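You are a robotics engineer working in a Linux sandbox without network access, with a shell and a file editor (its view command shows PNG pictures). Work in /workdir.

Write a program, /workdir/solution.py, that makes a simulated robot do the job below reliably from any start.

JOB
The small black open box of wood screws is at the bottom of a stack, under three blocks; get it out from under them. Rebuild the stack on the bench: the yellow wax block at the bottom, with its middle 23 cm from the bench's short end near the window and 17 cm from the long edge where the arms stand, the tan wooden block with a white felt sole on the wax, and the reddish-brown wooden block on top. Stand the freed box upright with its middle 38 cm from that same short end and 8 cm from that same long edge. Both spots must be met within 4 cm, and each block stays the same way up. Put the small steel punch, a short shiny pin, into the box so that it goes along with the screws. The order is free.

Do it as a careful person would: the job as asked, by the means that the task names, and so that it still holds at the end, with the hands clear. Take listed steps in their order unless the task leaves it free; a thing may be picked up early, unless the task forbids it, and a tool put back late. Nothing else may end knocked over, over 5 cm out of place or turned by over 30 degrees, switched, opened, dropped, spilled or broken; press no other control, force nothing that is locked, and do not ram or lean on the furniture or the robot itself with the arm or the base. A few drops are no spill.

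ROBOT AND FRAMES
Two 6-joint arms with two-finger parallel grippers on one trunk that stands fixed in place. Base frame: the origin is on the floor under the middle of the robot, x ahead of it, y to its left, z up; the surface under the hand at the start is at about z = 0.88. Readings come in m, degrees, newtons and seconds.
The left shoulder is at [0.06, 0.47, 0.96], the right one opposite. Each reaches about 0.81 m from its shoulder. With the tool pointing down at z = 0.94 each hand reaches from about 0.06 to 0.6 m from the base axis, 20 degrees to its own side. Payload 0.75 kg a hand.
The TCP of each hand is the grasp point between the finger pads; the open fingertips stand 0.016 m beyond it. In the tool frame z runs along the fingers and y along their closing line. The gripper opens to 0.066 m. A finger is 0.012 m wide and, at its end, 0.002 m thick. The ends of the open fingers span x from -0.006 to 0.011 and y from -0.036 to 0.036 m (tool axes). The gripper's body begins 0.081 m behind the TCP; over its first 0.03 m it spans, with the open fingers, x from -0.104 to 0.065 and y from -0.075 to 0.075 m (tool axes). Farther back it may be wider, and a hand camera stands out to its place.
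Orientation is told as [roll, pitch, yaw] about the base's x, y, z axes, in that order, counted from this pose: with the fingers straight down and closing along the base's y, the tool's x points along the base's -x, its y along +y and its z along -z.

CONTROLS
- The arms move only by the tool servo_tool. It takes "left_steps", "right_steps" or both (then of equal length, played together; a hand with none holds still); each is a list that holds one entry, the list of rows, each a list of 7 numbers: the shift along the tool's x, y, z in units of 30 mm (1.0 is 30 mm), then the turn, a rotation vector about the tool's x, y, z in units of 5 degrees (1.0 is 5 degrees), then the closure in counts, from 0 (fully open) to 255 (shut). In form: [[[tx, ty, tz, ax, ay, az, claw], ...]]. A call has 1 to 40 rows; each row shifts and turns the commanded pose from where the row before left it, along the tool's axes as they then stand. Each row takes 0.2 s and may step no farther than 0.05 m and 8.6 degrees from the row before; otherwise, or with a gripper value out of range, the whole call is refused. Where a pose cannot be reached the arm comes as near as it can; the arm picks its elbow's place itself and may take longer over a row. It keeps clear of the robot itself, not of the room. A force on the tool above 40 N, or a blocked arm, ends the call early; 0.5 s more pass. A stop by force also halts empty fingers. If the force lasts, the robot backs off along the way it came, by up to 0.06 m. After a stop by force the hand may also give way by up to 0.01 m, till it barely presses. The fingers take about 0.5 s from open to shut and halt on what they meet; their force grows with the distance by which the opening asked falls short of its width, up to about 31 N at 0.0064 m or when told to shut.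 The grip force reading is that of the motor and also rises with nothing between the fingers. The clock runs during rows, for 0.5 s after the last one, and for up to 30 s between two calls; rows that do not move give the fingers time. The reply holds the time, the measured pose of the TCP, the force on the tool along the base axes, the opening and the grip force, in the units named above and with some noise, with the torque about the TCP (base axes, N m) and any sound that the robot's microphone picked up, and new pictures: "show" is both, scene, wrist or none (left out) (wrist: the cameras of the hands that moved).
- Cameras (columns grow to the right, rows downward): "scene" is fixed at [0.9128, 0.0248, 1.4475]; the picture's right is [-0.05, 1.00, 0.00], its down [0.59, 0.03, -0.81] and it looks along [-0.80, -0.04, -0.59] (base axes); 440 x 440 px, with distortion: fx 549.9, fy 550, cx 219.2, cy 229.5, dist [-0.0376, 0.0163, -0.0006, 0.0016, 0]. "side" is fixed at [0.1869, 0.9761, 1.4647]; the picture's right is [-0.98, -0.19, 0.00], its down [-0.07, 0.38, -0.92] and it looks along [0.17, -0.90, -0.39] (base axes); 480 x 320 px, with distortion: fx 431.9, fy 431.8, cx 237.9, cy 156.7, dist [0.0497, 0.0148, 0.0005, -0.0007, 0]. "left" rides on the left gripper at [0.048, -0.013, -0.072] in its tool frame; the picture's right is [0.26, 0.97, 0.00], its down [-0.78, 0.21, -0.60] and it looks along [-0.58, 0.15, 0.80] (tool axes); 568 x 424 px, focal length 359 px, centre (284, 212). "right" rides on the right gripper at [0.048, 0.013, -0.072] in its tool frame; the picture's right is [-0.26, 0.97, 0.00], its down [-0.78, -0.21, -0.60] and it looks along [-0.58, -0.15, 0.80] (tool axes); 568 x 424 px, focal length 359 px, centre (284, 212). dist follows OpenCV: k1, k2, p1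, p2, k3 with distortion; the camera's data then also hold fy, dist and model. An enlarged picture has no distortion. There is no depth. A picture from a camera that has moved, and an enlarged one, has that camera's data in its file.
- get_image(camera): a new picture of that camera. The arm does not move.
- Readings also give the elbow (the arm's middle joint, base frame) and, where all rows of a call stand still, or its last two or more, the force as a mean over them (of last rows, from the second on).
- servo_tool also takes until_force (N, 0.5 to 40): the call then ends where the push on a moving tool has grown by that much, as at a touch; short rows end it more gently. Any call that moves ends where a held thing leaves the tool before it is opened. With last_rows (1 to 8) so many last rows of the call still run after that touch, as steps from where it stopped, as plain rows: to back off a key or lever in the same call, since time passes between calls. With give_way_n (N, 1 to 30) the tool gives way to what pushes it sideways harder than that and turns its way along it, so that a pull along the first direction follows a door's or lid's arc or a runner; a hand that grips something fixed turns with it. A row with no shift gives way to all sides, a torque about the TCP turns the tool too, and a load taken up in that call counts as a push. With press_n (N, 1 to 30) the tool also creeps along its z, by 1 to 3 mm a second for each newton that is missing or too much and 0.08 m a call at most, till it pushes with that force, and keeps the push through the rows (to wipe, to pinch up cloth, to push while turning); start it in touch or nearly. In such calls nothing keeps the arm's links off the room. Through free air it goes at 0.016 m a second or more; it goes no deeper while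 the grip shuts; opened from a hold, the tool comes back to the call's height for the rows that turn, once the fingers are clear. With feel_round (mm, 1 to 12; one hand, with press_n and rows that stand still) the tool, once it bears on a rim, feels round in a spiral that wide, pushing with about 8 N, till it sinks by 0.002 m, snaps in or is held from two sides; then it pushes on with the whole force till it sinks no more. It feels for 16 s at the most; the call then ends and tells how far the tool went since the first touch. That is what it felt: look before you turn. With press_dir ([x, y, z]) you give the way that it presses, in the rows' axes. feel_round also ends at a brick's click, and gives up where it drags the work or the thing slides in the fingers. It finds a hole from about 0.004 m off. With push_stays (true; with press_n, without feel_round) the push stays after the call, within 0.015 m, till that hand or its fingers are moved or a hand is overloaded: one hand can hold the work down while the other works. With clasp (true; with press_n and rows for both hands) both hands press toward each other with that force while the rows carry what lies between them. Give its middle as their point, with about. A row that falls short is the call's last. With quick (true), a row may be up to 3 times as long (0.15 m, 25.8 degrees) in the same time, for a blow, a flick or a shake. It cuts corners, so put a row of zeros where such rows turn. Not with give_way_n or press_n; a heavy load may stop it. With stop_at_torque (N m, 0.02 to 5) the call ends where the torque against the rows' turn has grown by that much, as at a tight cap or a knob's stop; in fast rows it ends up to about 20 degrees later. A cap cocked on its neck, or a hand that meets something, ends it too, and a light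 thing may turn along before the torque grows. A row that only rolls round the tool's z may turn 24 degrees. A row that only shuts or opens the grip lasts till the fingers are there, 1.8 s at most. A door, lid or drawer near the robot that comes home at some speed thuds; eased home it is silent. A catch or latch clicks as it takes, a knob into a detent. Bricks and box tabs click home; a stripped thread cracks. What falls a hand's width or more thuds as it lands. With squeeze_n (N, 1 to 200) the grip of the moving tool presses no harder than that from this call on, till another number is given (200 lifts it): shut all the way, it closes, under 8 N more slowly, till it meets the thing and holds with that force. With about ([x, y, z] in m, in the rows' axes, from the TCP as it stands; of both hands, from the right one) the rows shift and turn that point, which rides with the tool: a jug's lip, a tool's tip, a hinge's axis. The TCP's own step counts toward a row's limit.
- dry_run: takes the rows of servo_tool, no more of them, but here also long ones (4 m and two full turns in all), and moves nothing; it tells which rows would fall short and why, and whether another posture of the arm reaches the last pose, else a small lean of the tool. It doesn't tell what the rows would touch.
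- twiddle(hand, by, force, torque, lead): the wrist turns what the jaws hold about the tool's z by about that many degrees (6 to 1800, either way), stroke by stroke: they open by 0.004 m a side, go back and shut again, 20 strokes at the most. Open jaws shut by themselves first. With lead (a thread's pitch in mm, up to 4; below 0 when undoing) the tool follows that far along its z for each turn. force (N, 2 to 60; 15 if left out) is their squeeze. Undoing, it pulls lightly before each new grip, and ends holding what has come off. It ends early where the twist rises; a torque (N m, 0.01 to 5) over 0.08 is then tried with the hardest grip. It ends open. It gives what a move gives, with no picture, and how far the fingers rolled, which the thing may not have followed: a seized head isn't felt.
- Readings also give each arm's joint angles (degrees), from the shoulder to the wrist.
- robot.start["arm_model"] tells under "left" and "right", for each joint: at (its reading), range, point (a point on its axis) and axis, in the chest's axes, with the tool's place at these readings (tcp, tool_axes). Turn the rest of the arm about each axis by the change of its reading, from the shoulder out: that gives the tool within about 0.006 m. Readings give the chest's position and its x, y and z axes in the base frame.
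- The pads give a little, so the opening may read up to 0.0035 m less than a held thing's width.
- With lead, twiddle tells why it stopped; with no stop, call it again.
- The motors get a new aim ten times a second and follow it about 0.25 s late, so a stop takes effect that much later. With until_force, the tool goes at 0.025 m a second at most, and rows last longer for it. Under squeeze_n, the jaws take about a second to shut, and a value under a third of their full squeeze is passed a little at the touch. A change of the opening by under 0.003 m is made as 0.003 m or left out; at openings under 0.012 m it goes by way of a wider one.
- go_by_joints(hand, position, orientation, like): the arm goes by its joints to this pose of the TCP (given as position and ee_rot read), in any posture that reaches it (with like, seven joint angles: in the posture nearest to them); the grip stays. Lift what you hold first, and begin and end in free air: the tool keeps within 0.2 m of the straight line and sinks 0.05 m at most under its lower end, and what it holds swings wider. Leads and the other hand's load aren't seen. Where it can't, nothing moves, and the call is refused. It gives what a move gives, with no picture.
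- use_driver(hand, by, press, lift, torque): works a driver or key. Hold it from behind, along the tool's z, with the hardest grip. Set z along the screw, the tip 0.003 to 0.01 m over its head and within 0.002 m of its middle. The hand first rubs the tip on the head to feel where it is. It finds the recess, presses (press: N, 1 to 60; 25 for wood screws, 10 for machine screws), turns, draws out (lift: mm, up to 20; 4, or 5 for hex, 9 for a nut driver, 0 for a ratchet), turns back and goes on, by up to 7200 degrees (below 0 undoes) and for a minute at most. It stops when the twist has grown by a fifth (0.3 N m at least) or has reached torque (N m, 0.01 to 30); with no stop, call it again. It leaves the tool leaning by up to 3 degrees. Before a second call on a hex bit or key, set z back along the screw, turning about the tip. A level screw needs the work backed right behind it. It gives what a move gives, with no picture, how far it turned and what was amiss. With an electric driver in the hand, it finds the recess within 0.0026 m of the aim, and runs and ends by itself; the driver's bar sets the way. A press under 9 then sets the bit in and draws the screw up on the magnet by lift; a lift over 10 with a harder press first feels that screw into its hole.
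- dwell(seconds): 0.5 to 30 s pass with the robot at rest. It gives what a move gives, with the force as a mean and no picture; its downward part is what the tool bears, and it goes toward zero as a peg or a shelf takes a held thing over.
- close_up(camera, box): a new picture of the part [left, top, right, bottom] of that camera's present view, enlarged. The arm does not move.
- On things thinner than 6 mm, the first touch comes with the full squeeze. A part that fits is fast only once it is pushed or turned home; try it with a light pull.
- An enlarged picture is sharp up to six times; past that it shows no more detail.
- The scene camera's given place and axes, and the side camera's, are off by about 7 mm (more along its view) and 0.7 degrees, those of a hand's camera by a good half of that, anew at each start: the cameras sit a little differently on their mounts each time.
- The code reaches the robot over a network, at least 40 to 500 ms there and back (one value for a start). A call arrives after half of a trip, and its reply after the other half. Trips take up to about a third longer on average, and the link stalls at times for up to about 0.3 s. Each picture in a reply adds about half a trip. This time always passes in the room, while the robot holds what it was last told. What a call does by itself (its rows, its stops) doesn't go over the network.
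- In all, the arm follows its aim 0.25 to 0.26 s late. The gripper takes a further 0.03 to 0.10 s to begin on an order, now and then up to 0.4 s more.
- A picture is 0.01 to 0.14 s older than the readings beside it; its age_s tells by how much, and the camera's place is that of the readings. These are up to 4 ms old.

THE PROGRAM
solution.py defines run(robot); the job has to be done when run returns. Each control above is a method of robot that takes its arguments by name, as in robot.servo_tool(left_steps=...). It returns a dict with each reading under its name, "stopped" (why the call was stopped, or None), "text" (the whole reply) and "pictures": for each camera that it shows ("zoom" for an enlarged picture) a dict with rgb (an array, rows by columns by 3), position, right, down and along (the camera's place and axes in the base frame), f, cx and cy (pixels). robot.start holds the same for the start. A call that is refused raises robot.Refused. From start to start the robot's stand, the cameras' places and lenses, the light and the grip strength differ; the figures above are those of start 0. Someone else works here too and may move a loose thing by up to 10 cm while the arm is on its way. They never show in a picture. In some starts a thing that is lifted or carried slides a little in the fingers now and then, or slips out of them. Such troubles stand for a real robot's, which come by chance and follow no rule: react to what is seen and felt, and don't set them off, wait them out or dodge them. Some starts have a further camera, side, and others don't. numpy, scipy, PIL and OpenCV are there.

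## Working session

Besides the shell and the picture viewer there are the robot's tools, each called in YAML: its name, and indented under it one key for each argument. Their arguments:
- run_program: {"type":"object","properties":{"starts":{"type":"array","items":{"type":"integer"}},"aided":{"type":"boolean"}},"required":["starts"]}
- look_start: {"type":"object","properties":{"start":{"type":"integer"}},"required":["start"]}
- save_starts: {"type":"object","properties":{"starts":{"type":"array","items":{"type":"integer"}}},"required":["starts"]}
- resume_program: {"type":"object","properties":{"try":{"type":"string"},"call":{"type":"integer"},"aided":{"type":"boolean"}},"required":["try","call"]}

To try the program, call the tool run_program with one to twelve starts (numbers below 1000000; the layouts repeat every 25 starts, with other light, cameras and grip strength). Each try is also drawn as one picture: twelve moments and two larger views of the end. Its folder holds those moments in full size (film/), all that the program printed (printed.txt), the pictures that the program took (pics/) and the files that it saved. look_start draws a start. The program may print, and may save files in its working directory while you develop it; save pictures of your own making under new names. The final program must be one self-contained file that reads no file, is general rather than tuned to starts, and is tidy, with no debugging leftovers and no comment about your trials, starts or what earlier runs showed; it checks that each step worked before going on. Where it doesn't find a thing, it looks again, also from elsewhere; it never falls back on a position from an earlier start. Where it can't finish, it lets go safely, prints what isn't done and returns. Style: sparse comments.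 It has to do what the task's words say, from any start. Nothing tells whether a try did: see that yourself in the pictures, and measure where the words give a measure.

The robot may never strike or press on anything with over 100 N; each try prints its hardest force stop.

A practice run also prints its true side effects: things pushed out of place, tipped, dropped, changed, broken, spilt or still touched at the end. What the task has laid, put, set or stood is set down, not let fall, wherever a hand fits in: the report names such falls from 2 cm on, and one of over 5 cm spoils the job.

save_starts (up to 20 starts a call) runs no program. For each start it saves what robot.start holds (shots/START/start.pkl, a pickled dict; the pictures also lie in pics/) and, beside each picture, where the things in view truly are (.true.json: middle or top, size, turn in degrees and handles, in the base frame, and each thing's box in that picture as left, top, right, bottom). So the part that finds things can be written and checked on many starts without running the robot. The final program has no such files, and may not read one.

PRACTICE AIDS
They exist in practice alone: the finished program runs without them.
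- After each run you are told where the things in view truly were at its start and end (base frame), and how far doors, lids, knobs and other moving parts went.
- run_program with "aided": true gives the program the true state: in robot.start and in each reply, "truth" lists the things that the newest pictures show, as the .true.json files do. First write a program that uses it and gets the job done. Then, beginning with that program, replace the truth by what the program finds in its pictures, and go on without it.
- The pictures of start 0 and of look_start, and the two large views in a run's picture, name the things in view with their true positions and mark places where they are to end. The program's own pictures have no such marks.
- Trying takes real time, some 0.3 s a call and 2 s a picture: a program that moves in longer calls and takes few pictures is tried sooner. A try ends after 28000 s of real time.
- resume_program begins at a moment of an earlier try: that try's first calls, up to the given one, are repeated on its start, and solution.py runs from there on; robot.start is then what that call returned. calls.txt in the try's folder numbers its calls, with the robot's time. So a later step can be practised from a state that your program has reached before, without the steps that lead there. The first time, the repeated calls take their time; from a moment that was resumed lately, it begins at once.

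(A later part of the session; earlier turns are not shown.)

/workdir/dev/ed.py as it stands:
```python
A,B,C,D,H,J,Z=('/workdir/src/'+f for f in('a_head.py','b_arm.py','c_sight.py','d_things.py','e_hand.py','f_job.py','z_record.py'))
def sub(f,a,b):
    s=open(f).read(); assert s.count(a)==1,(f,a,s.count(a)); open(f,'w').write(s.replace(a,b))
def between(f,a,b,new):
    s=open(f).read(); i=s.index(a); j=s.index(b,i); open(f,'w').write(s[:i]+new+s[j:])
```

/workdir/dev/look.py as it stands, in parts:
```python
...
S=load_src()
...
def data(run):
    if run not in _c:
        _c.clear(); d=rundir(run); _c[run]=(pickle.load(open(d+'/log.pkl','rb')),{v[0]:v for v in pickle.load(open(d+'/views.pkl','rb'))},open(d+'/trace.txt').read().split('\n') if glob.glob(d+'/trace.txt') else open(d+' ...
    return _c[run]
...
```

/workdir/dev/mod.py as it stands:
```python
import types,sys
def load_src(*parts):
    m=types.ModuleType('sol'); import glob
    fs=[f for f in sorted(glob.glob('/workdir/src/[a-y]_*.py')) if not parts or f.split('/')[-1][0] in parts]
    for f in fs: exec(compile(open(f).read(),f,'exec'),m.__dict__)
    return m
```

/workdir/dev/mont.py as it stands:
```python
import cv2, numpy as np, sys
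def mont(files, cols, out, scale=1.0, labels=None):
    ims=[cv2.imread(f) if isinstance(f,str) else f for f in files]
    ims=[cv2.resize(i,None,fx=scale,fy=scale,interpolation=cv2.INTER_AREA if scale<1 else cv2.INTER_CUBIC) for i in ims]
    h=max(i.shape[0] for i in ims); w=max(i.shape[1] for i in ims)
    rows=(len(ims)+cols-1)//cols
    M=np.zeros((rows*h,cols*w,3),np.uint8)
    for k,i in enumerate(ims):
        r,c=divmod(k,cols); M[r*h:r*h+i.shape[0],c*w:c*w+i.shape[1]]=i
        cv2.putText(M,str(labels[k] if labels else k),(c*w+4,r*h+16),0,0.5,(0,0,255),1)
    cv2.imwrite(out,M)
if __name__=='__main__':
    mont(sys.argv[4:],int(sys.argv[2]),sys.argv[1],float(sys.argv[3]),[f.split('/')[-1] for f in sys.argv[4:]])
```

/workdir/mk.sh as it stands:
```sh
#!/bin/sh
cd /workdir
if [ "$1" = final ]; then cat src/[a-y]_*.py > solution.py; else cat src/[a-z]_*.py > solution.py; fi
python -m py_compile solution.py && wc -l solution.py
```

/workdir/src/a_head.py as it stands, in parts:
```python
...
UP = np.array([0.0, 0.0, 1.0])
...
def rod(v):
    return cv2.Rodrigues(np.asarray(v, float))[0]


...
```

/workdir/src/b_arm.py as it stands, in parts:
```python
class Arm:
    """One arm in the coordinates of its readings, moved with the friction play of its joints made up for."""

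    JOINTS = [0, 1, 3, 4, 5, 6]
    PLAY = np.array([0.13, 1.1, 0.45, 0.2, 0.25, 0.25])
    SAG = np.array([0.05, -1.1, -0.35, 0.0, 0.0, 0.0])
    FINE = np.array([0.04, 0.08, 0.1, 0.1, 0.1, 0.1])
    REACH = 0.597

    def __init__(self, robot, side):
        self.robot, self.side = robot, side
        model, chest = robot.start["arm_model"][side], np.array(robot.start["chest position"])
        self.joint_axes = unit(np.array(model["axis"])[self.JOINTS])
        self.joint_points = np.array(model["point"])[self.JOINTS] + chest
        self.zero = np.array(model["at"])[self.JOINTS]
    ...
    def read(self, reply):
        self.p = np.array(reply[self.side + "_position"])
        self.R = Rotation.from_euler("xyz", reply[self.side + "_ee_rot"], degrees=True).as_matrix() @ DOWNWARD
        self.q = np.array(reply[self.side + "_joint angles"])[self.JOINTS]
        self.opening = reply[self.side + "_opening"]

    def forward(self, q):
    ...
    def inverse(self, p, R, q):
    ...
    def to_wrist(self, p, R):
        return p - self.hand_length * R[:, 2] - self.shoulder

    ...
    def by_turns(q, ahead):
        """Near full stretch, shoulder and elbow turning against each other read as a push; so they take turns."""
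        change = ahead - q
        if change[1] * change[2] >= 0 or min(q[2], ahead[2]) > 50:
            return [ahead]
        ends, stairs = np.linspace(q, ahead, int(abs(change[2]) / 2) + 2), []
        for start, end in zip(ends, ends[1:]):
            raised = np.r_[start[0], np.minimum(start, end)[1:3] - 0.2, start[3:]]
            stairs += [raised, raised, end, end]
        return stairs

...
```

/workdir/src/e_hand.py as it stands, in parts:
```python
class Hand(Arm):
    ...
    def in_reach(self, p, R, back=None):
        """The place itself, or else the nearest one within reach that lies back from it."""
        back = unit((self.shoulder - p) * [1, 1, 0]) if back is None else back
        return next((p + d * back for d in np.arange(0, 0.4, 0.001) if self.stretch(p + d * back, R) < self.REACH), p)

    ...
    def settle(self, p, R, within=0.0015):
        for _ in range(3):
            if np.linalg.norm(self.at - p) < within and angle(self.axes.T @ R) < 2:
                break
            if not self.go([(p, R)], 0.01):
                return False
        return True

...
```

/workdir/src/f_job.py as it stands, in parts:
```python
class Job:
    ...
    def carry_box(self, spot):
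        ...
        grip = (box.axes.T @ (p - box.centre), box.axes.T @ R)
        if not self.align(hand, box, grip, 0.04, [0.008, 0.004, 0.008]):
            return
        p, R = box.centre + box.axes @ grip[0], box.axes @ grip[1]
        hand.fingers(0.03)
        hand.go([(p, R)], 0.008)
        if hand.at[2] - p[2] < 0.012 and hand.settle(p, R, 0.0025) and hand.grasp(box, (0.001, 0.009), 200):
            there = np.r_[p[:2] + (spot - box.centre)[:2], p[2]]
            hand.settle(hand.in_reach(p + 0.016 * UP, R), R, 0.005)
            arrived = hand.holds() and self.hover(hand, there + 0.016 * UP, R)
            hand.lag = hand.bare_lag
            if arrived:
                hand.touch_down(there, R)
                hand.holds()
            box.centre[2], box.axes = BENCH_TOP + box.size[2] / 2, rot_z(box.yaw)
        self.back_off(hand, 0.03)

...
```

```bash
cd /workdir/dev; python - <<'EOF'
from look import *
(st,L),V,_=data('013_start23')
class R: start=st
a=S.Arm(R,'left')
print(a.hand_length,a.joint_points,a.joint_axes,a.zero)
for e in (30,40,45,50,55,58,60,65,70,75,80,90):
    q=np.array([57.8,43.4,e,-39,62,-110]); p,Rr,J=a.forward(q); w=a.to_wrist(p,Rr)
    print(e,np.linalg.norm(w).round(3),w)
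for i in range(96,108):
    n,k,r=L[i-1]
    print(i,n,r.get('left_joint angles'),r.get('left_wrist_force'),r.get('left_position'))
EOF
```

```text
0.19981206169798657 [[0.06  0.47  0.912]
 [0.06  0.47  0.96 ]
 [0.121 0.365 1.24 ]
 [0.219 0.198 1.292]
 [0.267 0.114 1.319]
 [0.267 0.115 1.214]] [[ 0.     0.    -1.   ]
 [ 0.864  0.503  0.   ]
 [ 0.864  0.503  0.   ]
 [-0.486  0.834 -0.26 ]
 [ 0.864  0.503 -0.   ]
 [ 0.006 -0.009  1.   ]] [ 59.78  12.27  62.64   0.02 105.7   59.69]
30 0.598 [ 0.286 -0.454  0.263]
40 0.587 [ 0.292 -0.463  0.212]
45 0.58 [ 0.293 -0.465  0.185]
50 0.572 [ 0.293 -0.464  0.159]
55 0.562 [ 0.291 -0.462  0.133]
58 0.556 [ 0.29  -0.46   0.118]
60 0.552 [ 0.289 -0.458  0.108]
65 0.54 [ 0.285 -0.452  0.082]
70 0.528 [ 0.28  -0.444  0.058]
75 0.515 [ 0.274 -0.434  0.034]
80 0.5 [ 0.266 -0.423  0.012]
90 0.468 [ 0.249 -0.396 -0.029]
96 servo_tool [57.9, 43.6, 0.0, 58.6, -40.6, 60.3, -107.8] [-12.2, 21.0, -0.5] [0.4811, 0.0112, 0.9238]
97 servo_tool [57.9, 43.6, 0.0, 59.1, -41.0, 60.2, -107.5] [11.9, -19.1, -3.6] [0.4807, 0.013, 0.9209]
98 servo_tool [57.8, 43.5, 0.0, 59.2, -40.9, 60.1, -107.8] [12.2, -19.5, 0.0] [0.4811, 0.0135, 0.921]
99 servo_tool [57.8, 43.3, 0.0, 58.5, -39.6, 61.8, -110.0] [3.2, -5.7, -13.7] [0.4786, 0.0162, 0.9233]
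100 servo_tool [57.8, 43.3, 0.0, 57.8, -39.7, 62.2, -109.9] [2.2, -3.5, -13.8] [0.4799, 0.0154, 0.928]
101 servo_tool [57.8, 43.3, 0.0, 57.7, -39.8, 61.8, -109.6] [5.5, -7.0, -13.9] [0.4808, 0.0139, 0.9301]
102 servo_tool [58.4, 42.8, 0.0, 59.3, -39.4, 62.6, -109.8] [-15.7, 23.1, -5.6] [0.4714, 0.016, 0.9237]
103 servo_tool [58.5, 42.9, 0.0, 57.8, -38.8, 64.2, -111.4] [-10.8, 16.0, -6.1] [0.4708, 0.0159, 0.9295]
104 servo_tool [58.4, 42.9, 0.0, 56.3, -38.1, 65.8, -113.0] [-13.8, 24.8, -6.5] [0.4716, 0.0166, 0.9367]
105 servo_tool [58.4, 42.9, 0.0, 56.2, -38.0, 65.7, -113.3] [-6.6, 11.6, -3.9] [0.4713, 0.0159, 0.9362]
106 servo_tool [58.3, 42.9, 0.0, 54.9, -37.6, 66.4, -114.1] [-9.8, 15.9, -4.8] [0.4725, 0.0142, 0.9433]
107 servo_tool [58.3, 42.9, 0.0, 55.4, -38.5, 65.7, -113.0] [-0.5, 1.3, -3.0] [0.4745, 0.0142, 0.9427]
```

```bash
cd /workdir/dev; python - <<'EOF'
from look import *
import itertools
for run in ('013_start23','013_start30','013_start21'):
    (st,L),V,_=data(run)
    class R: start=st
    a=S.Arm(R,'left')
    print(run)
    for i in range(92,112):
        n,k,r=L[i-1]
        if n!='servo_tool' or 'left_steps' not in k: continue
        a.read(r); p,Rr,J=a.forward(a.q)
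        F=np.r_[r['left_wrist_force'],r['left_torque']]
        print(i,len(k['left_steps'][0]),a.q,'|F| %.0f'%np.linalg.norm(F[:3]),'tau',(J.T@F).round(1),'op',r['left_opening'],'STOP' if r['stopped'] else '')
a.read(data('013_start23')[0][1][100][2]); p,Rr,J=a.forward(a.q)
print(np.linalg.inv(J.T)[:3].round(1), np.linalg.norm(np.linalg.inv(J.T)[:3],axis=0))
EOF
```

```text
013_start23
92 2 [  57.9   41.1   56.   -39.4   64.1 -110.5] |F| 10 tau [ 0.9  3.4  0.5  0.3 -1.2 -0.1] op 0.066 
94 3 [  57.8   41.    56.   -39.4   63.8 -110.5] |F| 16 tau [ 2.   2.2 -1.4  0.1 -2.4 -0.1] op 0.03 
95 7 [  57.7   43.5   59.4  -40.9   60.2 -108.1] |F| 7 tau [ 0.5 -3.2 -2.8 -0.6 -0.8  0. ] op 0.03 
96 2 [  57.9   43.6   58.6  -40.6   60.3 -107.8] |F| 24 tau [-3.   1.   5.1  0.4  4.3 -0. ] op 0.03 
97 2 [  57.9   43.6   59.1  -41.    60.2 -107.5] |F| 23 tau [ 2.5  1.4 -3.5 -0.1 -4.   0. ] op 0.03 
98 3 [  57.8   43.5   59.2  -40.9   60.1 -107.8] |F| 23 tau [ 2.5 -0.7 -4.7 -0.7 -4.  -0.1] op 0.0027 
99 3 [  57.8   43.3   58.5  -39.6   61.8 -110. ] |F| 15 tau [ 1.2  7.8  3.3  1.2 -1.1 -0.1] op 0.0027 
100 3 [  57.8   43.3   57.8  -39.7   62.2 -109.9] |F| 14 tau [ 0.5  8.5  4.3  1.5 -0.1 -0.1] op 0.0027 
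101 2 [  57.8   43.3   57.7  -39.8   61.8 -109.6] |F| 17 tau [ 0.3  8.5  3.5  1.1 -0.7 -0.1] op 0.0027 
102 24 [  58.4   42.8   59.3  -39.4   62.6 -109.8] |F| 28 tau [-2.2  4.2  7.9  1.2  5.1 -0.1] op 0.0029 STOP
103 40 [  58.5   42.9   57.8  -38.8   64.2 -111.4] |F| 20 tau [-1.5  4.2  6.1  1.   3.6 -0.1] op 0.0027 STOP
104 40 [  58.4   42.9   56.3  -38.1   65.8 -113. ] |F| 29 tau [-3.8  4.5  8.   0.9  5.5 -0.1] op 0.0027 STOP
105 40 [  58.4   42.9   56.2  -38.    65.7 -113.3] |F| 14 tau [-1.6  2.5  4.   0.4  2.5 -0.1] op 0.0027 STOP
106 40 [  58.3   42.9   54.9  -37.6   66.4 -114.1] |F| 19 tau [-1.9  3.1  5.3  0.6  3.5 -0.1] op 0.0027 STOP
107 2 [  58.3   42.9   55.4  -38.5   65.7 -113. ] |F| 3 tau [-0.3  2.1  1.6  0.4  0.6 -0.1] op 0.0027 
108 3 [  58.3   42.9   56.3  -38.4   64.9 -112.8] |F| 5 tau [-0.8  2.1  1.7  0.1  0.5 -0.1] op 0.0027 
109 3 [  58.3   43.    56.2  -38.4   65.  -112.8] |F| 27 tau [-3.1  5.3  7.9  1.   5.1 -0.2] op 0.0027 
110 3 [  58.3   43.    56.6  -38.5   64.2 -112.1] |F| 5 tau [ 0.8 -0.3 -1.  -0.1 -0.5 -0.1] op 0.0027 
111 2 [  58.4   43.    56.6  -38.8   64.  -111.8] |F| 7 tau [ 0.5  2.4  0.5  0.3 -0.6 -0.1] op 0.0027 
013_start30
92 6 [  58.9   43.8   53.9  -40.    66.3 -106.9] |F| 33 tau [ 4.5 -0.2 -5.9 -0.2 -5.9  0. ] op 0.0661 
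93 3 [  58.9   43.    53.3  -40.3   66.8 -107. ] |F| 9 tau [-0.2  5.1  3.2  1.2  0.3  0.1] op 0.0661 
95 2 [  59.    42.4   53.6  -39.7   65.3 -107.2] |F| 27 tau [ 3.5 -0.7 -5.1 -0.5 -4.7 -0. ] op 0.0661 
97 3 [  58.9   42.3   53.7  -39.6   65.3 -107.2] |F| 23 tau [ 3.3  0.9 -3.5 -0.1 -4.  -0.1] op 0.03 
98 7 [  58.8   43.5   60.4  -43.2   58.1 -100. ] |F| 14 tau [ 1.3 -6.4 -5.6 -0.9 -2.   0.2] op 0.03 
99 2 [  58.7   43.    60.8  -42.6   58.4 -101. ] |F| 22 tau [ 2.6  1.  -3.8 -0.3 -4.2  0. ] op 0.03 
100 3 [  58.7   42.9   60.9  -42.5   58.5 -101.1] |F| 23 tau [ 2.4 -0.7 -5.  -0.7 -4.4  0. ] op 0.0027 
101 3 [  58.9   42.9   59.5  -41.5   60.  -102.9] |F| 15 tau [-0.7  8.7  6.3  1.4  1.4 -0.2] op 0.0027 
102 2 [  59.    42.8   58.3  -41.5   60.4 -102.7] |F| 25 tau [ 2.3  5.7 -0.8  0.6 -3.4 -0.1] op 0.0027 
103 21 [  60.3   42.    61.7  -41.5   60.6 -101. ] |F| 28 tau [-3.2  4.1  7.7  1.1  4.9 -0.1] op 0.0027 STOP
104 40 [  60.5   42.    60.   -40.4   62.7 -103. ] |F| 12 tau [-1.4  3.   4.   0.5  2.1 -0.2] op 0.0027 STOP
105 40 [  60.8   41.9   59.4  -39.7   64.2 -104.3] |F| 29 tau [-3.4  5.4  8.5  1.2  5.3 -0.1] op 0.0027 STOP
106 40 [  60.7   41.9   59.4  -39.4   64.3 -104.6] |F| 3 tau [-0.6  1.6  1.3 -0.   0.3 -0.1] op 0.0027 STOP
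107 40 [  61.1   41.7   58.5  -39.    65.7 -105.9] |F| 6 tau [-0.3  1.5  1.9  0.2  0.9 -0.1] op 0.0027 STOP
108 2 [  61.1   41.8   59.   -39.7   65.3 -104.8] |F| 4 tau [ 1.1  0.1 -0.6  0.2 -0.4 -0. ] op 0.0027 
109 3 [  61.1   41.8   59.4  -39.7   64.9 -104.8] |F| 7 tau [ 0.7  0.1 -1.2 -0.2 -0.9 -0.1] op 0.0027 
110 3 [  61.2   41.8   60.2  -39.8   64.  -103.9] |F| 7 tau [ 0.   0.2 -1.1 -0.2 -0.7 -0. ] op 0.0027 
111 3 [  61.1   41.8   60.3  -39.8   63.7 -103.9] |F| 1 tau [ 0.2  0.8  0.6  0.2  0.4 -0. ] op 0.0027 
013_start21
92 3 [  57.9   41.6   56.4  -40.    64.5 -111.1] |F| 15 tau [ 1.6  2.  -1.4  0.1 -2.5 -0. ] op 0.066 
93 2 [  57.8   41.    56.2  -40.1   64.  -111.3] |F| 16 tau [ 1.8  2.5 -1.3  0.4 -2.4  0. ] op 0.066 
94 2 [  57.8   41.5   56.7  -39.8   64.6 -111.8] |F| 6 tau [-0.1 -1.7 -0.2 -0.2  0.4 -0. ] op 0.066 
96 3 [  57.9   42.1   53.7  -39.3   66.  -113.2] |F| 24 tau [-3.3  1.6  5.1  0.4  4.3 -0. ] op 0.066 
98 3 [  57.9   42.1   53.8  -39.3   65.7 -113.2] |F| 5 tau [-0.1 -0.5  0.5 -0.   0.9 -0. ] op 0.03 
99 7 [  57.7   43.8   58.1  -40.8   61.5 -109.2] |F| 7 tau [ 0.4 -3.1 -2.5 -0.5 -0.6  0. ] op 0.03 
100 3 [  57.7   44.    58.   -40.8   61.4 -109.3] |F| 11 tau [-0.7 -1.6  1.1  0.2  1.8 -0. ] op 0.0027 
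101 3 [  57.7   44.    56.4  -39.3   63.7 -111.6] |F| 12 tau [-0.3  6.9  3.7  0.9  0.1 -0.1] op 0.0027 
102 3 [  57.7   44.    56.3  -39.4   63.5 -111.6] |F| 26 tau [ 3.4  4.7 -1.5  0.7 -3.8 -0.1] op 0.0027 
103 2 [  57.7   43.8   56.2  -39.5   63.5 -111.4] |F| 15 tau [ 0.9  8.1  3.6  1.4 -0.7 -0.1] op 0.0027 
104 31 [ 70.4  26.5  85.5 -45.3  62.4 -91.4] |F| 11 tau [ 0.7  4.7  1.8  0.7 -1.  -0.2] op 0.0029 
105 3 [ 70.4  28.   85.8 -45.4  61.5 -90.6] |F| 4 tau [ 0.1 -0.3  0.8  0.3  1.1  0. ] op 0.0029 
106 2 [ 70.4  28.   85.9 -45.4  61.5 -90.6] |F| 9 tau [ 1.3  3.7  1.   0.5 -0.8 -0.1] op 0.0027 
107 2 [ 70.4  28.2  86.  -46.3  61.1 -89.6] |F| 9 tau [ 1.  -3.9 -2.1 -0.4  0.5 -0.1] op 0.0029 
108 3 [ 70.5  28.2  86.2 -46.9  60.9 -89.1] |F| 13 tau [ 0.6 -5.9 -3.6 -1.1  0.5 -0. ] op 0.0029 
109 2 [ 70.5  28.2  86.2 -46.9  60.9 -89.3] |F| 13 tau [-1.6 -0.3  3.   0.3  2.2 -0. ] op 0.0027 
110 3 [ 70.5  28.3  86.1 -46.7  60.9 -89. ] |F| 10 tau [-1.4 -0.2  2.3  0.2  1.8 -0.1] op 0.0296 
111 8 [ 70.6  23.5  79.3 -42.5  69.  -97.9] |F| 8 tau [ 0.4  3.5  2.   0.8 -0.5 -0. ] op 0.0296 
[[-1.6  2.4 -4.4  1.   0.6 -2.8]
 [-1.  -3.7  6.9 -0.9 -3.1  1.5]
 [-0.  -0.9 -1.8  0.9  2.1 -1.9]] [1.84  4.511 8.371 1.626 3.717 3.692]
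```

```bash
cd /workdir/dev; python - <<'EOF'
from ed import *
sub(B,"min(q[2], ahead[2]) > 50:","min(q[2], ahead[2]) > 74:")
EOF
cd ..; ./mk.sh
```

```text
1269 solution.py
```

run_program:
  starts: [23,30]
  aided: true

```text
start 23: the program ran to its end; ended at 202 s after 110 calls; force stops 6, the hardest at 40 N; side effects: none; picture: runs/014_start23/film.png
truly, at the start (base frame, m): beeswax block middle [0.48, -0.02, 0.985], turned -90.0 degrees; assembly end top [0.625, 0.245, 0.88], turned -90.0 degrees; waxing block middle [0.48, -0.02, 0.961], turned -90.0 degrees; cherry block middle [0.48, -0.02, 0.94], turned -90.0 degrees; box of wood screws middle [0.48, -0.02, 0.906], turned 0.0 degrees; centre punch middle [0.404, 0.1, 0.885], turned -90.0 degrees; near stile middle [0.59, -0.042, 0.885], turned 180.0 degrees
truly, at the end (base frame, m): beeswax block middle [0.435, -0.154, 0.892], turned -84.0 degrees; assembly end top [0.625, 0.245, 0.88], turned -90.0 degrees; waxing block middle [0.436, -0.152, 0.916], turned -84.0 degrees; cherry block middle [0.437, -0.152, 0.936], turned -83.0 degrees; box of wood screws middle [0.468, -0.013, 0.906], turned -1.0 degrees; centre punch middle [0.404, 0.1, 0.885], turned -90.0 degrees; drying sticker middle [0.585, 0.465, 0.889], turned -90.0 degrees; back panel insert middle [0.655, 0.365, 0.9], turned -1.0 degrees; near stile middle [0.59, -0.042, 0.885], turned 180.0 degrees; back panel insert middle [0.671, 0.353, 0.903], turned 2.0 degrees
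Not done: stand the box on its spot; put the punch into the box (the left arm is held up on its way).
calls 109 t=202 fails at 24; !![98 t=166.6] stopped in row 6 (left hand): the force on the tool; !![99 t=167.9] stopped in row 4 (left hand): the force on the tool; !![100 t=171.6] stopped in row 16 (left hand): the force on the too; !![101 t=175.3] stopped in row 14 (left hand): the force on the too; !![102 t=177.6] stopped in row 7 (left hand): the force on the tool; !![104 t=180.0] stopped in row 4 (left hand): the force on the tool
wax (-10 11) tan (1 2 24) red (1 0 20) box (113 2) punch (-64 113 -21)

start 30: the program ran to its end; ended at 236 s after 121 calls; force stops 6, the hardest at 40 N; side effects: none; picture: runs/014_start30/film.png
truly, at the start (base frame, m): beeswax block middle [0.48, -0.02, 0.985], turned -90.0 degrees; assembly end top [0.625, 0.245, 0.88], turned -90.0 degrees; waxing block middle [0.48, -0.02, 0.961], turned -90.0 degrees; cherry block middle [0.48, -0.02, 0.94], turned -90.0 degrees; box of wood screws middle [0.48, -0.02, 0.906], turned 0.0 degrees; centre punch middle [0.404, 0.1, 0.885], turned -90.0 degrees; near stile middle [0.59, -0.043, 0.885], turned 180.0 degrees
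truly, at the end (base frame, m): beeswax block middle [0.448, -0.172, 0.892], turned -91.0 degrees; assembly end top [0.625, 0.245, 0.88], turned -90.0 degrees; waxing block middle [0.451, -0.17, 0.916], turned -92.0 degrees; cherry block middle [0.452, -0.169, 0.936], turned -92.0 degrees; box of wood screws middle [0.466, -0.015, 0.906], turned -1.0 degrees; centre punch middle [0.404, 0.1, 0.885], turned -90.0 degrees; drying sticker middle [0.585, 0.465, 0.889], turned -90.0 degrees; back panel insert middle [0.655, 0.365, 0.9], turned -1.0 degrees; back panel insert middle [0.671, 0.353, 0.903], turned 2.0 degrees; near stile middle [0.59, -0.043, 0.885], turned 180.0 degrees
Not done: stand the box on its spot; put the punch into the box (the left arm is held up on its way).
calls 120 t=236 fails at 85; 85 t=135 > search box; !![109 t=201.8] stopped in row 12 (left hand): the force on the too; !![110 t=204.3] stopped in row 9 (left hand): the force on the tool; !![111 t=206.8] stopped in row 9 (left hand): the force on the tool; !![112 t=209.4] stopped in row 8 (left hand): the force on the tool; !![113 t=211.6] stopped in row 8 (left hand): the force on the tool; !![115 t=214.2] stopped in row 4 (left hand): the force on the tool
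wax (3 -7) tan (3 2 24) red (1 1 20) box (111 0) punch (-62 115 -21)
```

```bash
cd /workdir/dev; python - <<'EOF'
from look import *
for run,lo,hi in (('014_start23',93,106),('014_start30',104,116)):
    (st,L),V,_=data(run)
    class R: start=st
    a=S.Arm(R,'left')
    print(run)
    for i in range(lo,hi):
        n,k,r=L[i-1]
        if n!='servo_tool' or 'left_steps' not in k: continue
        a.read(r); p,Rr,J=a.forward(a.q)
        F=np.r_[r['left_wrist_force'],r['left_torque']]
        print(i,len(k['left_steps'][0]),a.q,(a.p*1000).round(1),r['left_ee_rot'],'F',F,(r['stopped'] or '')[:18])
print(L[108][2]['text'])
(st,L),V,_=data('014_start23')
print(np.array(L[97][1]['left_steps'][0])[:12]*[30,30,30,5,5,5,1])
EOF
cat ../runs/014_start23/calls.txt | sed -n 95,104p | cut -c1-250; ls ../runs/014_start23 ../runs/014_start23/film
```

```text
014_start23
93 2 [  57.8   43.4   59.3  -40.7   60.  -107.6] [481.   13.9 920.9] [-1.7, 41.3, 178.5] F [-1.6   1.7   3.5  -0.1  -0.12 -0.15] 
94 3 [  57.8   43.5   59.5  -40.9   60.  -107.6] [481.1  14.3 919.4] [-2.0, 41.3, 178.1] F [ 1.2  -5.3   7.2   0.2   0.47  0.24] 
95 3 [  57.8   43.5   56.8  -39.3   62.8 -110.7] [480.3  13.5 931.1] [-3.3, 40.4, 177.1] F [ -2.4    4.8  -12.8    0.04  -0.16  -0.16] 
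96 6 [  57.8   43.5   57.6  -39.6   62.2 -109.8] [479.6  14.3 927.8] [-3.0, 40.6, 177.5] F [-5.6   9.8  -2.7  -0.09 -0.03 -0.15] 
97 2 [  57.9   43.5   57.6  -39.7   61.9 -109.8] [480.1  13.2 928.2] [-2.8, 40.7, 177.4] F [ 10.   -16.2  -11.1    0.27   0.11   0.14] 
98 40 [  57.9   43.4   57.9  -38.8   63.1 -111.3] [476.   16.7 925. ] [-4.6, 39.4, 176.0] F [-14.7   24.2   -7.    -0.02  -0.17  -0.18] stopped in row 6 (
99 40 [  57.9   43.3   58.1  -38.7   62.7 -111.4] [475.7  16.3 923.7] [-4.6, 39.3, 175.7] F [-7.7  12.4  -3.7  -0.1  -0.33 -0.19] stopped in row 4 (
100 40 [  58.3   43.2   57.9  -38.7   63.7 -111.7] [471.9  15.6 925.7] [-5.2, 39.1, 175.3] F [-7.2  12.5  -4.9   0.03 -0.18 -0.15] stopped in row 16 
101 40 [  58.4   43.2   56.3  -38.    65.6 -113.7] [470.6  15.7 933.6] [-6.5, 38.6, 174.1] F [-9.8  15.5  -5.   -0.01 -0.21 -0.22] stopped in row 14 
102 40 [  58.4   43.    57.8  -38.3   65.3 -113.4] [469.1  18.9 927. ] [-7.5, 38.2, 173.5] F [-2.9   3.8  -2.   -0.13 -0.24 -0.12] stopped in row 7 (
103 2 [  58.5   42.7   59.6  -39.6   63.7 -111.5] [469.2  20.2 922.3] [-7.0, 39.1, 173.9] F [ 13.3  -21.9    0.3   -0.04   0.4    0.09] 
104 7 [  58.5   42.4   60.   -39.6   63.2 -111.1] [469.3  19.5 924.1] [-6.3, 39.4, 174.3] F [-4.    6.5  -2.1  -0.17 -0.02 -0.19] stopped in row 4 (
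105 3 [  58.5   42.4   59.9  -39.6   63.4 -111.2] [469.1  20.  924.2] [-6.5, 39.3, 174.3] F [-5.4   8.2  -1.7  -0.11 -0.11 -0.11] 
014_start30
104 3 [  59.    42.6   52.6  -39.7   67.1 -107.4] [475.4   7.6 965.9] [1.2, 42.2, -176.0] F [  9.3  -16.4   -1.2    0.08  -0.01   0.14] 
105 7 [  58.5   44.    57.5  -40.9   60.7 -104.2] [478.7   5.8 926.1] [2.0, 41.8, -176.8] F [ 2.   -5.9   5.4   0.24  0.13  0.26] 
106 3 [  58.4   44.    57.6  -40.9   60.6 -104.2] [479.2   6.2 925.9] [2.0, 41.9, -176.8] F [-0.5   1.4   5.1   0.    0.4   0.13] 
107 3 [  58.5   43.7   57.   -39.6   62.7 -106.1] [475.1   9.  928.7] [0.2, 40.7, -178.0] F [  1.3    0.4  -14.5    0.    -0.3   -0.24] 
108 3 [  58.5   43.6   55.6  -39.5   63.3 -106.7] [476.6   7.  937.7] [0.8, 41.2, -177.7] F [  1.1   -0.3  -15.4   -0.07  -0.13  -0.19] 
109 40 [  59.2   43.2   57.9  -40.    62.9 -105.1] [468.4   8.3 928.1] [0.0, 40.7, -178.0] F [-12.6   19.3   -4.4   -0.17  -0.35  -0.1 ] stopped in row 12 
110 40 [  59.3   43.2   56.7  -39.1   64.3 -106.9] [466.7   7.5 934. ] [-0.9, 40.2, -179.0] F [-10.9   18.5   -6.2   -0.03  -0.17  -0.18] stopped in row 9 (
111 40 [  59.4   43.1   56.   -38.7   65.2 -107.8] [465.9   7.  937.9] [-1.3, 40.0, -179.4] F [-8.9  12.8  -5.6  -0.02 -0.24 -0.23] stopped in row 9 (
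112 40 [  59.4   43.1   55.8  -38.5   65.6 -108.3] [465.    7.4 938.9] [-1.8, 39.8, -179.9] F [-10.    15.9   -6.1    0.06  -0.17  -0.1 ] stopped in row 8 (
113 40 [  59.4   43.    56.3  -38.5   65.4 -108.5] [464.2   8.5 936.1] [-2.2, 39.5, 179.6] F [-2.3   5.1  -3.9  -0.04 -0.24 -0.18] stopped in row 8 (
114 2 [  59.4   43.    57.4  -39.5   64.7 -107.8] [465.3  10.2 932. ] [-2.7, 40.1, 179.3] F [ 1.7  -3.3  -2.3   0.34  0.22  0.2 ] 
115 6 [  59.3   43.    57.8  -39.6   64.1 -107.2] [466.    9.9 930.4] [-2.1, 40.2, 179.7] F [-2.6   5.4  -2.5  -0.1  -0.3  -0.01] stopped in row 4 (
time: 201.8
left_position: [0.4684, 0.0083, 0.9281]
left_ee_rot: [0.0, 40.7, -178.0]
left_wrist_force: [-12.6, 19.3, -4.4]
left_torque: [-0.17, -0.35, -0.1]
left_opening: 0.0027
left_grip_force: 26.4
left_joint angles: [59.2, 43.2, 0.0, 57.9, -40.0, 62.9, -105.1]
left_elbow: [0.1879, 0.2559, 1.1379]
right_position: [0.2884, -0.2835, 1.1103]
right_ee_rot: [2.8, 36.2, -88.3]
right_wrist_force: [4.9, 0.7, 4.5]
right_torque: [-0.02, 0.19, 0.18]
right_opening: 0.0661
right_grip_force: 0.0
right_joint angles: [17.1, -24.0, 0.0, 111.5, 34.4, 80.3, 104.0]
right_elbow: [-0.0049, -0.4899, 1.258]
left joints allow a turn about the tool's z of: [70.0, -280.0]
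chest position: [0.0, 0.0, 0.96]
chest axes: [[1.0, 0.0, 0.0], [0.0, 1.0, 0.0], [0.0, 0.0, 1.0]]
stops so far: 1, the hardest at 40 N
stopped in row 12 (left hand): the force on the tool passed its limit at 40 N (the readings are from after the stop); the commanded pose is now the measured one
[[  0.942   0.051  -2.86    0.125  -0.615   0.285 255.   ]
 [  2.945  -0.174  -3.356   0.004   0.002  -0.004 255.   ]
 [ 10.155   0.333 -10.761  -0.905   0.794  -0.829 255.   ]
 [  0.      0.      0.      0.      0.      0.    255.   ]
 [-20.215  -1.348  16.24    1.463  -1.085   1.329 255.   ]
 [-19.924  -0.463  16.644   1.463  -1.085   1.329 255.   ]
 [  0.      0.      0.      0.      0.      0.    255.   ]
 [ 17.711  -0.061 -19.13   -1.6     1.376  -1.486 255.   ]
 [ 18.154   0.932 -18.687  -1.6     1.376  -1.486 255.   ]
 [  0.      0.      0.      0.      0.      0.    255.   ]
 [-20.967  -2.163  15.848   1.578  -1.368   1.471 255.   ]
 [-20.625  -1.185  16.391   1.578  -1.368   1.471 255.   ]]
95 162.0 s servo_tool
96 163.8 s servo_tool
97 164.8 s servo_tool
98 166.6 s servo_tool
99 167.9 s servo_tool
100 171.6 s servo_tool
101 175.3 s servo_tool
102 177.6 s servo_tool
103 178.6 s servo_tool
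104 180.0 s servo_tool
../runs/014_start23:
calls.txt
film
film.png
fits.pkl
log.pkl
pics
printed.txt
solution.py
trace.txt
views.pkl

../runs/014_start23/film:
00_0s.png
01_17s.png
02_37s.png
03_49s.png
04_69s.png
05_81s.png
06_99s.png
07_112s.png
08_143s.png
09_158s.png
10_194s.png
11_202s.png
```

View /workdir/runs/014_start23/film.png

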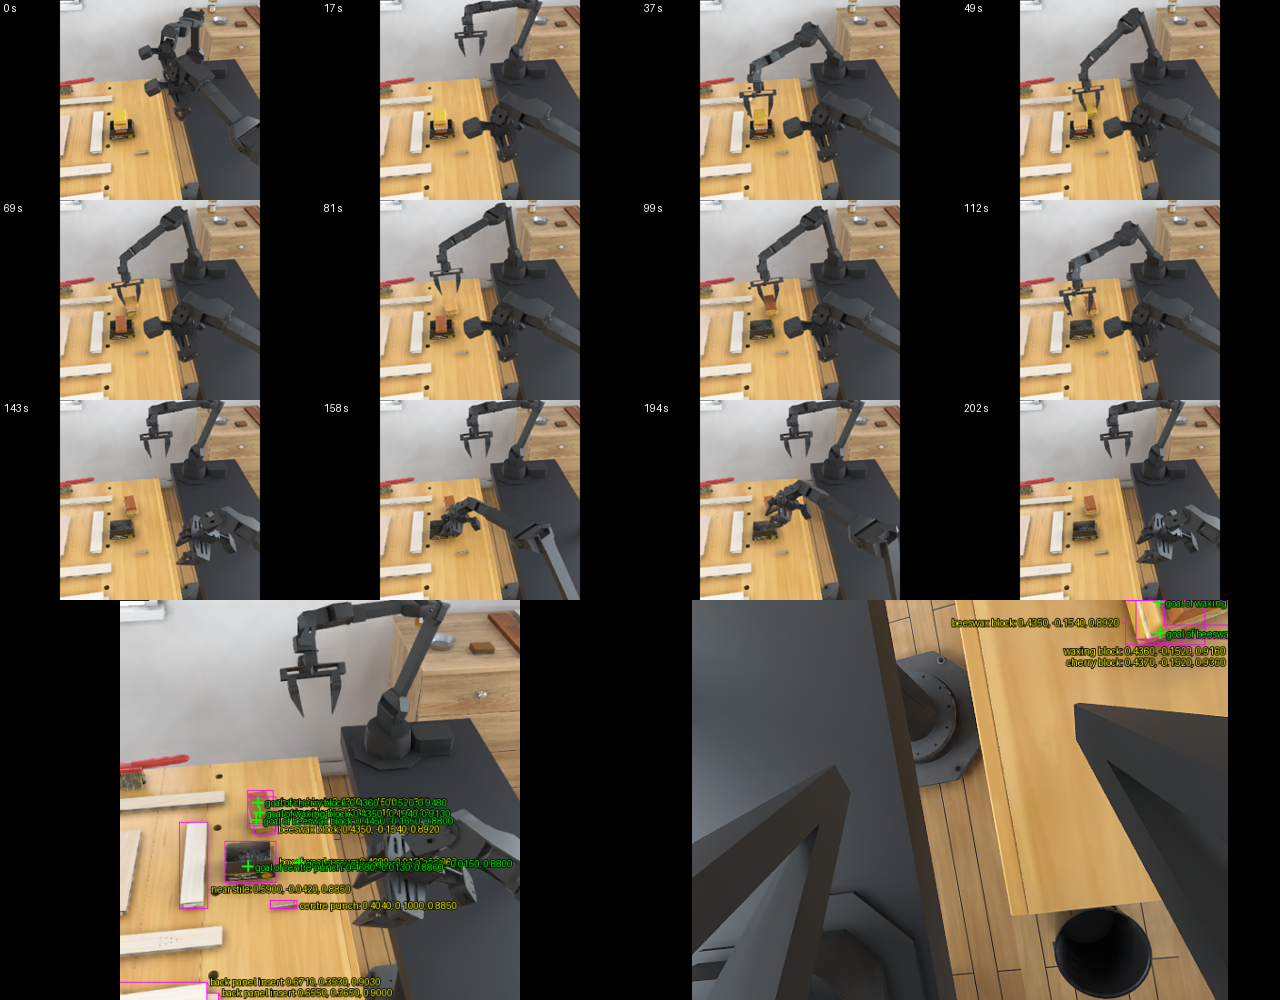

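```bash
cd /workdir/dev; python - <<'EOF'
from look import *
# command offset from the measured joints after each call while the box is held, in good runs
for run in ('013_start21','012_start21','012_start29','012_start31','012_start32','012_start33','011_start24'):
    (st,L),V,_=data(run)
    class R: start=st
    a=S.Arm(R,'left'); aim=(a.p,a.R); print(run); shown=0; prev=a.q
    for i,(n,k,r) in enumerate(L,1):
        if n=='go_by_joints' and k['hand']=='left':
            aim=(np.array(k['position']),S.Rotation.from_euler('xyz',k['orientation'],degrees=True).as_matrix()@S.DOWNWARD); a.read(r)
        if n!='servo_tool' or 'left_steps' not in k: continue
        for row in k['left_steps'][0]:
            aim=(aim[0]+aim[1]@np.array(row[:3])*0.03, aim[1]@S.rod(np.radians(np.array(row[3:6])*5)))
        prev=a.q; a.read(r)
        if r['stopped']: aim=(a.p,a.R)
        if 0.002<r['left_opening']<0.004 and shown<6:
            shown+=1; print('  ',i,'dq',(a.q-prev).round(1),'off',(a.inverse(*aim,a.q)-a.inverse(a.p,a.R,a.q)).round(2),'z %.1f'%(a.p[2]*1000),'Fz',r['left_wrist_force'][2])
EOF
```

```text
013_start21
   100 dq [ 0.   0.2 -0.1  0.  -0.1 -0.1] off [-0.1  -0.5  -0.38 -0.11  0.08 -0.11] z 922.0 Fz 3.4
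   101 dq [ 0.   0.  -1.6  1.5  2.3 -2.3] off [ 0.05 -3.42 -0.97 -0.24 -0.   -0.18] z 927.9 Fz -11.3
   102 dq [ 0.   0.  -0.1 -0.1 -0.2  0. ] off [-0.05 -3.99 -0.83 -0.49 -0.06  0.23] z 929.2 Fz -8.2
   103 dq [ 0.  -0.2 -0.1 -0.1  0.   0.2] off [-0.15 -4.25 -0.99 -0.64 -0.08  0.34] z 931.8 Fz -13.4
   104 dq [ 12.7 -17.3  29.3  -5.8  -1.1  20. ] off [-0.04 -2.68 -0.92 -0.39  0.18 -0.11] z 939.5 Fz -9.5
   105 dq [ 0.   1.5  0.3 -0.1 -0.9  0.8] off [-0.2  -0.67 -0.41 -0.47 -0.15 -0.14] z 924.7 Fz 1.5
012_start21
   100 dq [ 0.  -0.4  0.6  0.  -0.3  0.1] off [-0.18 -2.77 -0.13 -0.29 -0.09  0.17] z 919.6 Fz 0.2
   101 dq [ 0.   0.  -2.5  1.5  2.7 -2.2] off [ 0.08 -3.76 -0.57 -0.74 -0.12  0.36] z 930.4 Fz -13.1
   102 dq [ 0.   0.   0.4 -0.5 -0.4  0.5] off [ 0.09 -4.18  0.28 -0.85 -0.51  0.42] z 929.5 Fz -5.6
   103 dq [ 0.1 -0.1 -0.4 -0.4  0.  -0.1] off [ 0.01 -4.54 -0.35 -0.79 -0.65  0.63] z 933.2 Fz -12.2
   104 dq [  1.  -35.7  56.8 -11.1 -14.8  20.2] off [ 0.13 -3.26  0.35 -1.05 -0.46  1.01] z 944.0 Fz -8.5
   105 dq [ 0.7 -9.8 12.5 -2.5 -1.5  4. ] off [ 0.11 -3.01  0.43 -0.94 -0.44  0.98] z 945.2 Fz -7.1
012_start29
   100 dq [ 0.1  0.  -0.1 -0.4  0.   0.2] off [ 0.14 -0.17  0.09 -0.09 -0.15  0.25] z 920.8 Fz 6.4
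   101 dq [ 0.   0.  -1.2  2.2  1.9 -3.1] off [ 0.02 -3.07 -1.35 -0.47  0.46  0.43] z 924.0 Fz -13.3
   102 dq [ 0.  -0.2 -0.4 -0.1  0.3  0.8] off [-0.05 -3.56 -1.18 -0.89  0.21  0.53] z 928.8 Fz -14.9
   103 dq [ 0.  -0.5  0.   0.  -0.2 -0.1] off [ 0.23 -3.59 -0.39 -1.08 -0.11  0.63] z 933.3 Fz -8.6
   104 dq [ 15.4 -12.4  20.5  -4.    5.2  17.9] off [ 0.26 -0.1  -0.83 -1.04  0.12  0.81] z 931.1 Fz -3.6
   105 dq [ 0.1  0.2 -1.  -0.2  0.6  0.4] off [ 0.19 -0.32 -1.2  -0.8  -0.06  0.62] z 934.7 Fz -5.2
012_start31
   111 dq [-0.1 -0.1  0.   0.3  0.  -0.2] off [-0.2  -2.69 -0.83 -0.19 -0.14 -0.06] z 926.3 Fz -2.7
   112 dq [ 0.   0.  -0.9  1.3  1.8 -2.2] off [-0.16 -3.73 -1.27 -0.08  0.08  0.08] z 928.9 Fz -15.2
   113 dq [ 0.  -0.3 -0.6  0.1  0.2  0.2] off [-0.06 -4.21 -1.01 -0.65 -0.14  0.3 ] z 935.3 Fz -15.4
   114 dq [ 0.  -0.5  0.5 -0.2 -0.3  0.3] off [-0.21 -4.   -0.32 -0.72 -0.12  0.22] z 938.3 Fz -9.0
   115 dq [ 13.2 -11.7  18.3  -5.1   3.4  16.6] off [ 0.15 -3.5  -0.14 -0.74  0.22  0.65] z 945.9 Fz -9.1
   116 dq [-0.1  0.6  0.2  0.   0.2 -0.2] off [ 0.14 -0.88 -0.23 -0.85  0.01  0.97] z 939.4 Fz -3.7
012_start32
   102 dq [-0.2  0.   0.   0.2 -0.2  0. ] off [-0.07 -0.31  0.16 -0.19 -0.25  0.04] z 920.8 Fz 5.9
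   103 dq [ 0.2 -0.4 -0.8  2.1  1.6 -2.7] off [ 0.09 -3.93 -1.03 -0.48  0.07  0.22] z 925.1 Fz -16.3
   104 dq [-0.1 -0.8 -0.3 -0.3  0.3  0. ] off [-0.26 -3.98 -0.77 -0.72 -0.17  0.71] z 935.2 Fz -14.5
   105 dq [14.9 -9.8 15.2 -3.3  5.4 16.7] off [ 0.38 -3.36 -0.06 -0.72  0.31  0.98] z 939.4 Fz -10.5
   106 dq [ 0.3  1.7  0.7 -0.4 -1.   1.2] off [ 0.26 -0.8   0.13 -0.63 -0.32  0.78] z 922.1 Fz 2.3
   107 dq [ 0.2  0.   0.1 -0.1 -0.1  0.7] off [ 0.05 -3.02  0.4  -0.78 -0.69  0.64] z 922.2 Fz -7.1
012_start33
   101 dq [ 0.  -0.2  0.2  0.1 -0.2 -0.3] off [ 0.09 -2.58 -0.13 -0.18  0.04  0.22] z 928.2 Fz -0.5
   102 dq [ 0.  -0.1 -1.6  1.9  2.2 -2.5] off [ 0.03 -3.5  -1.19 -0.43  0.2   0.36] z 934.3 Fz -13.6
   103 dq [ 0.  -0.1 -0.6  0.   0.2  0.1] off [ 0.02 -4.02 -0.95 -0.85 -0.05  0.72] z 938.9 Fz -15.4
   104 dq [ 0.  -0.7  0.8 -0.4 -0.3  0.4] off [-0.07 -3.78 -0.4  -0.85 -0.1   0.68] z 942.5 Fz -6.5
   105 dq [12.8 -8.7 14.  -3.4  4.7 14.9] off [ 0.07 -3.51 -0.19 -0.84  0.17  0.58] z 948.7 Fz -8.2
   106 dq [-0.1  1.5  1.2  0.1 -1.   1.1] off [ 0.04 -0.82 -0.24 -0.8  -0.25  0.16] z 928.6 Fz 0.5
011_start24
   100 dq [ 0.   0.2 -0.1  0.2  0.   0.1] off [ 0.09 -0.59  0.17  0.06 -0.22 -0.14] z 919.1 Fz 1.4
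   101 dq [-0.1 -0.1 -1.4  0.8  2.6 -1.9] off [ 0.12 -3.73 -0.8  -0.27 -0.03  0.26] z 925.3 Fz -13.2
   102 dq [ 0.   0.  -0.4  0.1  0.   0. ] off [ 0.15 -4.26 -0.82 -0.88 -0.29  0.73] z 928.1 Fz -14.2
```

```bash
cd /workdir/dev; python - <<'EOF'
from ed import *
between(B,"        ends, stairs = np.linspace","        return stairs","""        ends, stairs = np.linspace(q, ahead, int(abs(change[2]) / 2.5) + 2), []
        nudge = np.array([0, 0.15, 0.15, 0, 0, 0])
        for start, end in zip(ends, ends[1:]):
            raised = np.r_[start[0], np.minimum(start, end)[1:3], start[3:]]
            stairs += [start - nudge, raised - nudge, raised - nudge, raised, end]
""")
sub(B,"""    FINE = np""","""    BOX_SAG = np.array([[0, -1.4, -0.3, 0, 0, 0], [0, -0.8, -0.25, 0, 0, 0]])
    FINE = np""")
sub(J,"""            hand.settle(hand.in_reach(p + 0.016 * UP, R), R, 0.005)
""","""            hand.lag = hand.lag + hand.BOX_SAG
            hand.settle(hand.in_reach(p + 0.016 * UP, R), R, 0.005)
""")
EOF
cd ..; ./mk.sh
```

```text
1272 solution.py
```

run_program:
  starts: [23,30]
  aided: true

```text
start 23: the program ran to its end; ended at 222 s after 123 calls; force stops 5, the hardest at 40 N; side effects: none; picture: runs/015_start23/film.png
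truly, at the start (base frame, m): beeswax block middle [0.48, -0.02, 0.985], turned -90.0 degrees; assembly end top [0.625, 0.245, 0.88], turned -90.0 degrees; waxing block middle [0.48, -0.02, 0.961], turned -90.0 degrees; cherry block middle [0.48, -0.02, 0.94], turned -90.0 degrees; box of wood screws middle [0.48, -0.02, 0.906], turned 0.0 degrees; centre punch middle [0.404, 0.1, 0.885], turned -90.0 degrees; near stile middle [0.59, -0.042, 0.885], turned 180.0 degrees
truly, at the end (base frame, m): beeswax block middle [0.435, -0.158, 0.892], turned -85.0 degrees; assembly end top [0.625, 0.245, 0.88], turned -90.0 degrees; waxing block middle [0.436, -0.156, 0.916], turned -85.0 degrees; cherry block middle [0.437, -0.157, 0.936], turned -84.0 degrees; box of wood screws middle [0.485, -0.03, 0.906], turned -1.0 degrees; centre punch middle [0.404, 0.1, 0.885], turned -90.0 degrees; drying sticker middle [0.585, 0.465, 0.889], turned -90.0 degrees; near stile middle [0.59, -0.042, 0.885], turned 180.0 degrees; back panel insert middle [0.655, 0.365, 0.9], turned -1.0 degrees
Not done: stand the box on its spot; put the punch into the box (the left arm is held up on its way).
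calls 122 t=222 fails at 23; !![107 t=175.7] stopped in row 7 (left hand): the force on the tool; !![108 t=177.8] stopped in row 7 (left hand): the force on the tool; !![109 t=179.1] stopped in row 4 (left hand): the force on the tool; !![110 t=180.9] stopped in row 6 (left hand): the force on the tool; !![111 t=182.8] stopped in row 6 (left hand): the force on the tool
wax (-10 7) tan (1 2 24) red (1 -1 20) box (130 -15) punch (-81 130 -21)

start 30: the program ran to its end; ended at 217 s after 119 calls; force stops 5, the hardest at 40 N; side effects: none; picture: runs/015_start30/film.png
truly, at the start (base frame, m): beeswax block middle [0.48, -0.02, 0.985], turned -90.0 degrees; assembly end top [0.625, 0.245, 0.88], turned -90.0 degrees; waxing block middle [0.48, -0.02, 0.961], turned -90.0 degrees; cherry block middle [0.48, -0.02, 0.94], turned -90.0 degrees; box of wood screws middle [0.48, -0.02, 0.906], turned 0.0 degrees; centre punch middle [0.404, 0.1, 0.885], turned -90.0 degrees; near stile middle [0.59, -0.043, 0.885], turned 180.0 degrees
truly, at the end (base frame, m): beeswax block middle [0.45, -0.172, 0.892], turned -91.0 degrees; assembly end top [0.625, 0.245, 0.88], turned -90.0 degrees; waxing block middle [0.452, -0.171, 0.916], turned -92.0 degrees; cherry block middle [0.453, -0.17, 0.936], turned -91.0 degrees; box of wood screws middle [0.467, -0.021, 0.906], turned 0.0 degrees; centre punch middle [0.404, 0.1, 0.885], turned -90.0 degrees; drying sticker middle [0.585, 0.465, 0.889], turned -90.0 degrees; back panel insert middle [0.655, 0.365, 0.9], turned -1.0 degrees; back panel insert middle [0.671, 0.353, 0.903], turned 2.0 degrees; near stile middle [0.59, -0.043, 0.885], turned 180.0 degrees
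Not done: stand the box on its spot; put the punch into the box (the left arm is held up on its way).
calls 118 t=217 fails at ; !![105 t=177.3] stopped in row 9 (left hand): the force on the tool; !![106 t=179.8] stopped in row 8 (left hand): the force on the tool; !![107 t=181.4] stopped in row 5 (left hand): the force on the tool; !![108 t=184.5] stopped in row 11 (left hand): the force on the too; !![109 t=186.2] stopped in row 5 (left hand): the force on the tool
wax (5 -7) tan (2 1 24) red (1 1 20) box (112 -6) punch (-63 121 -21)
```

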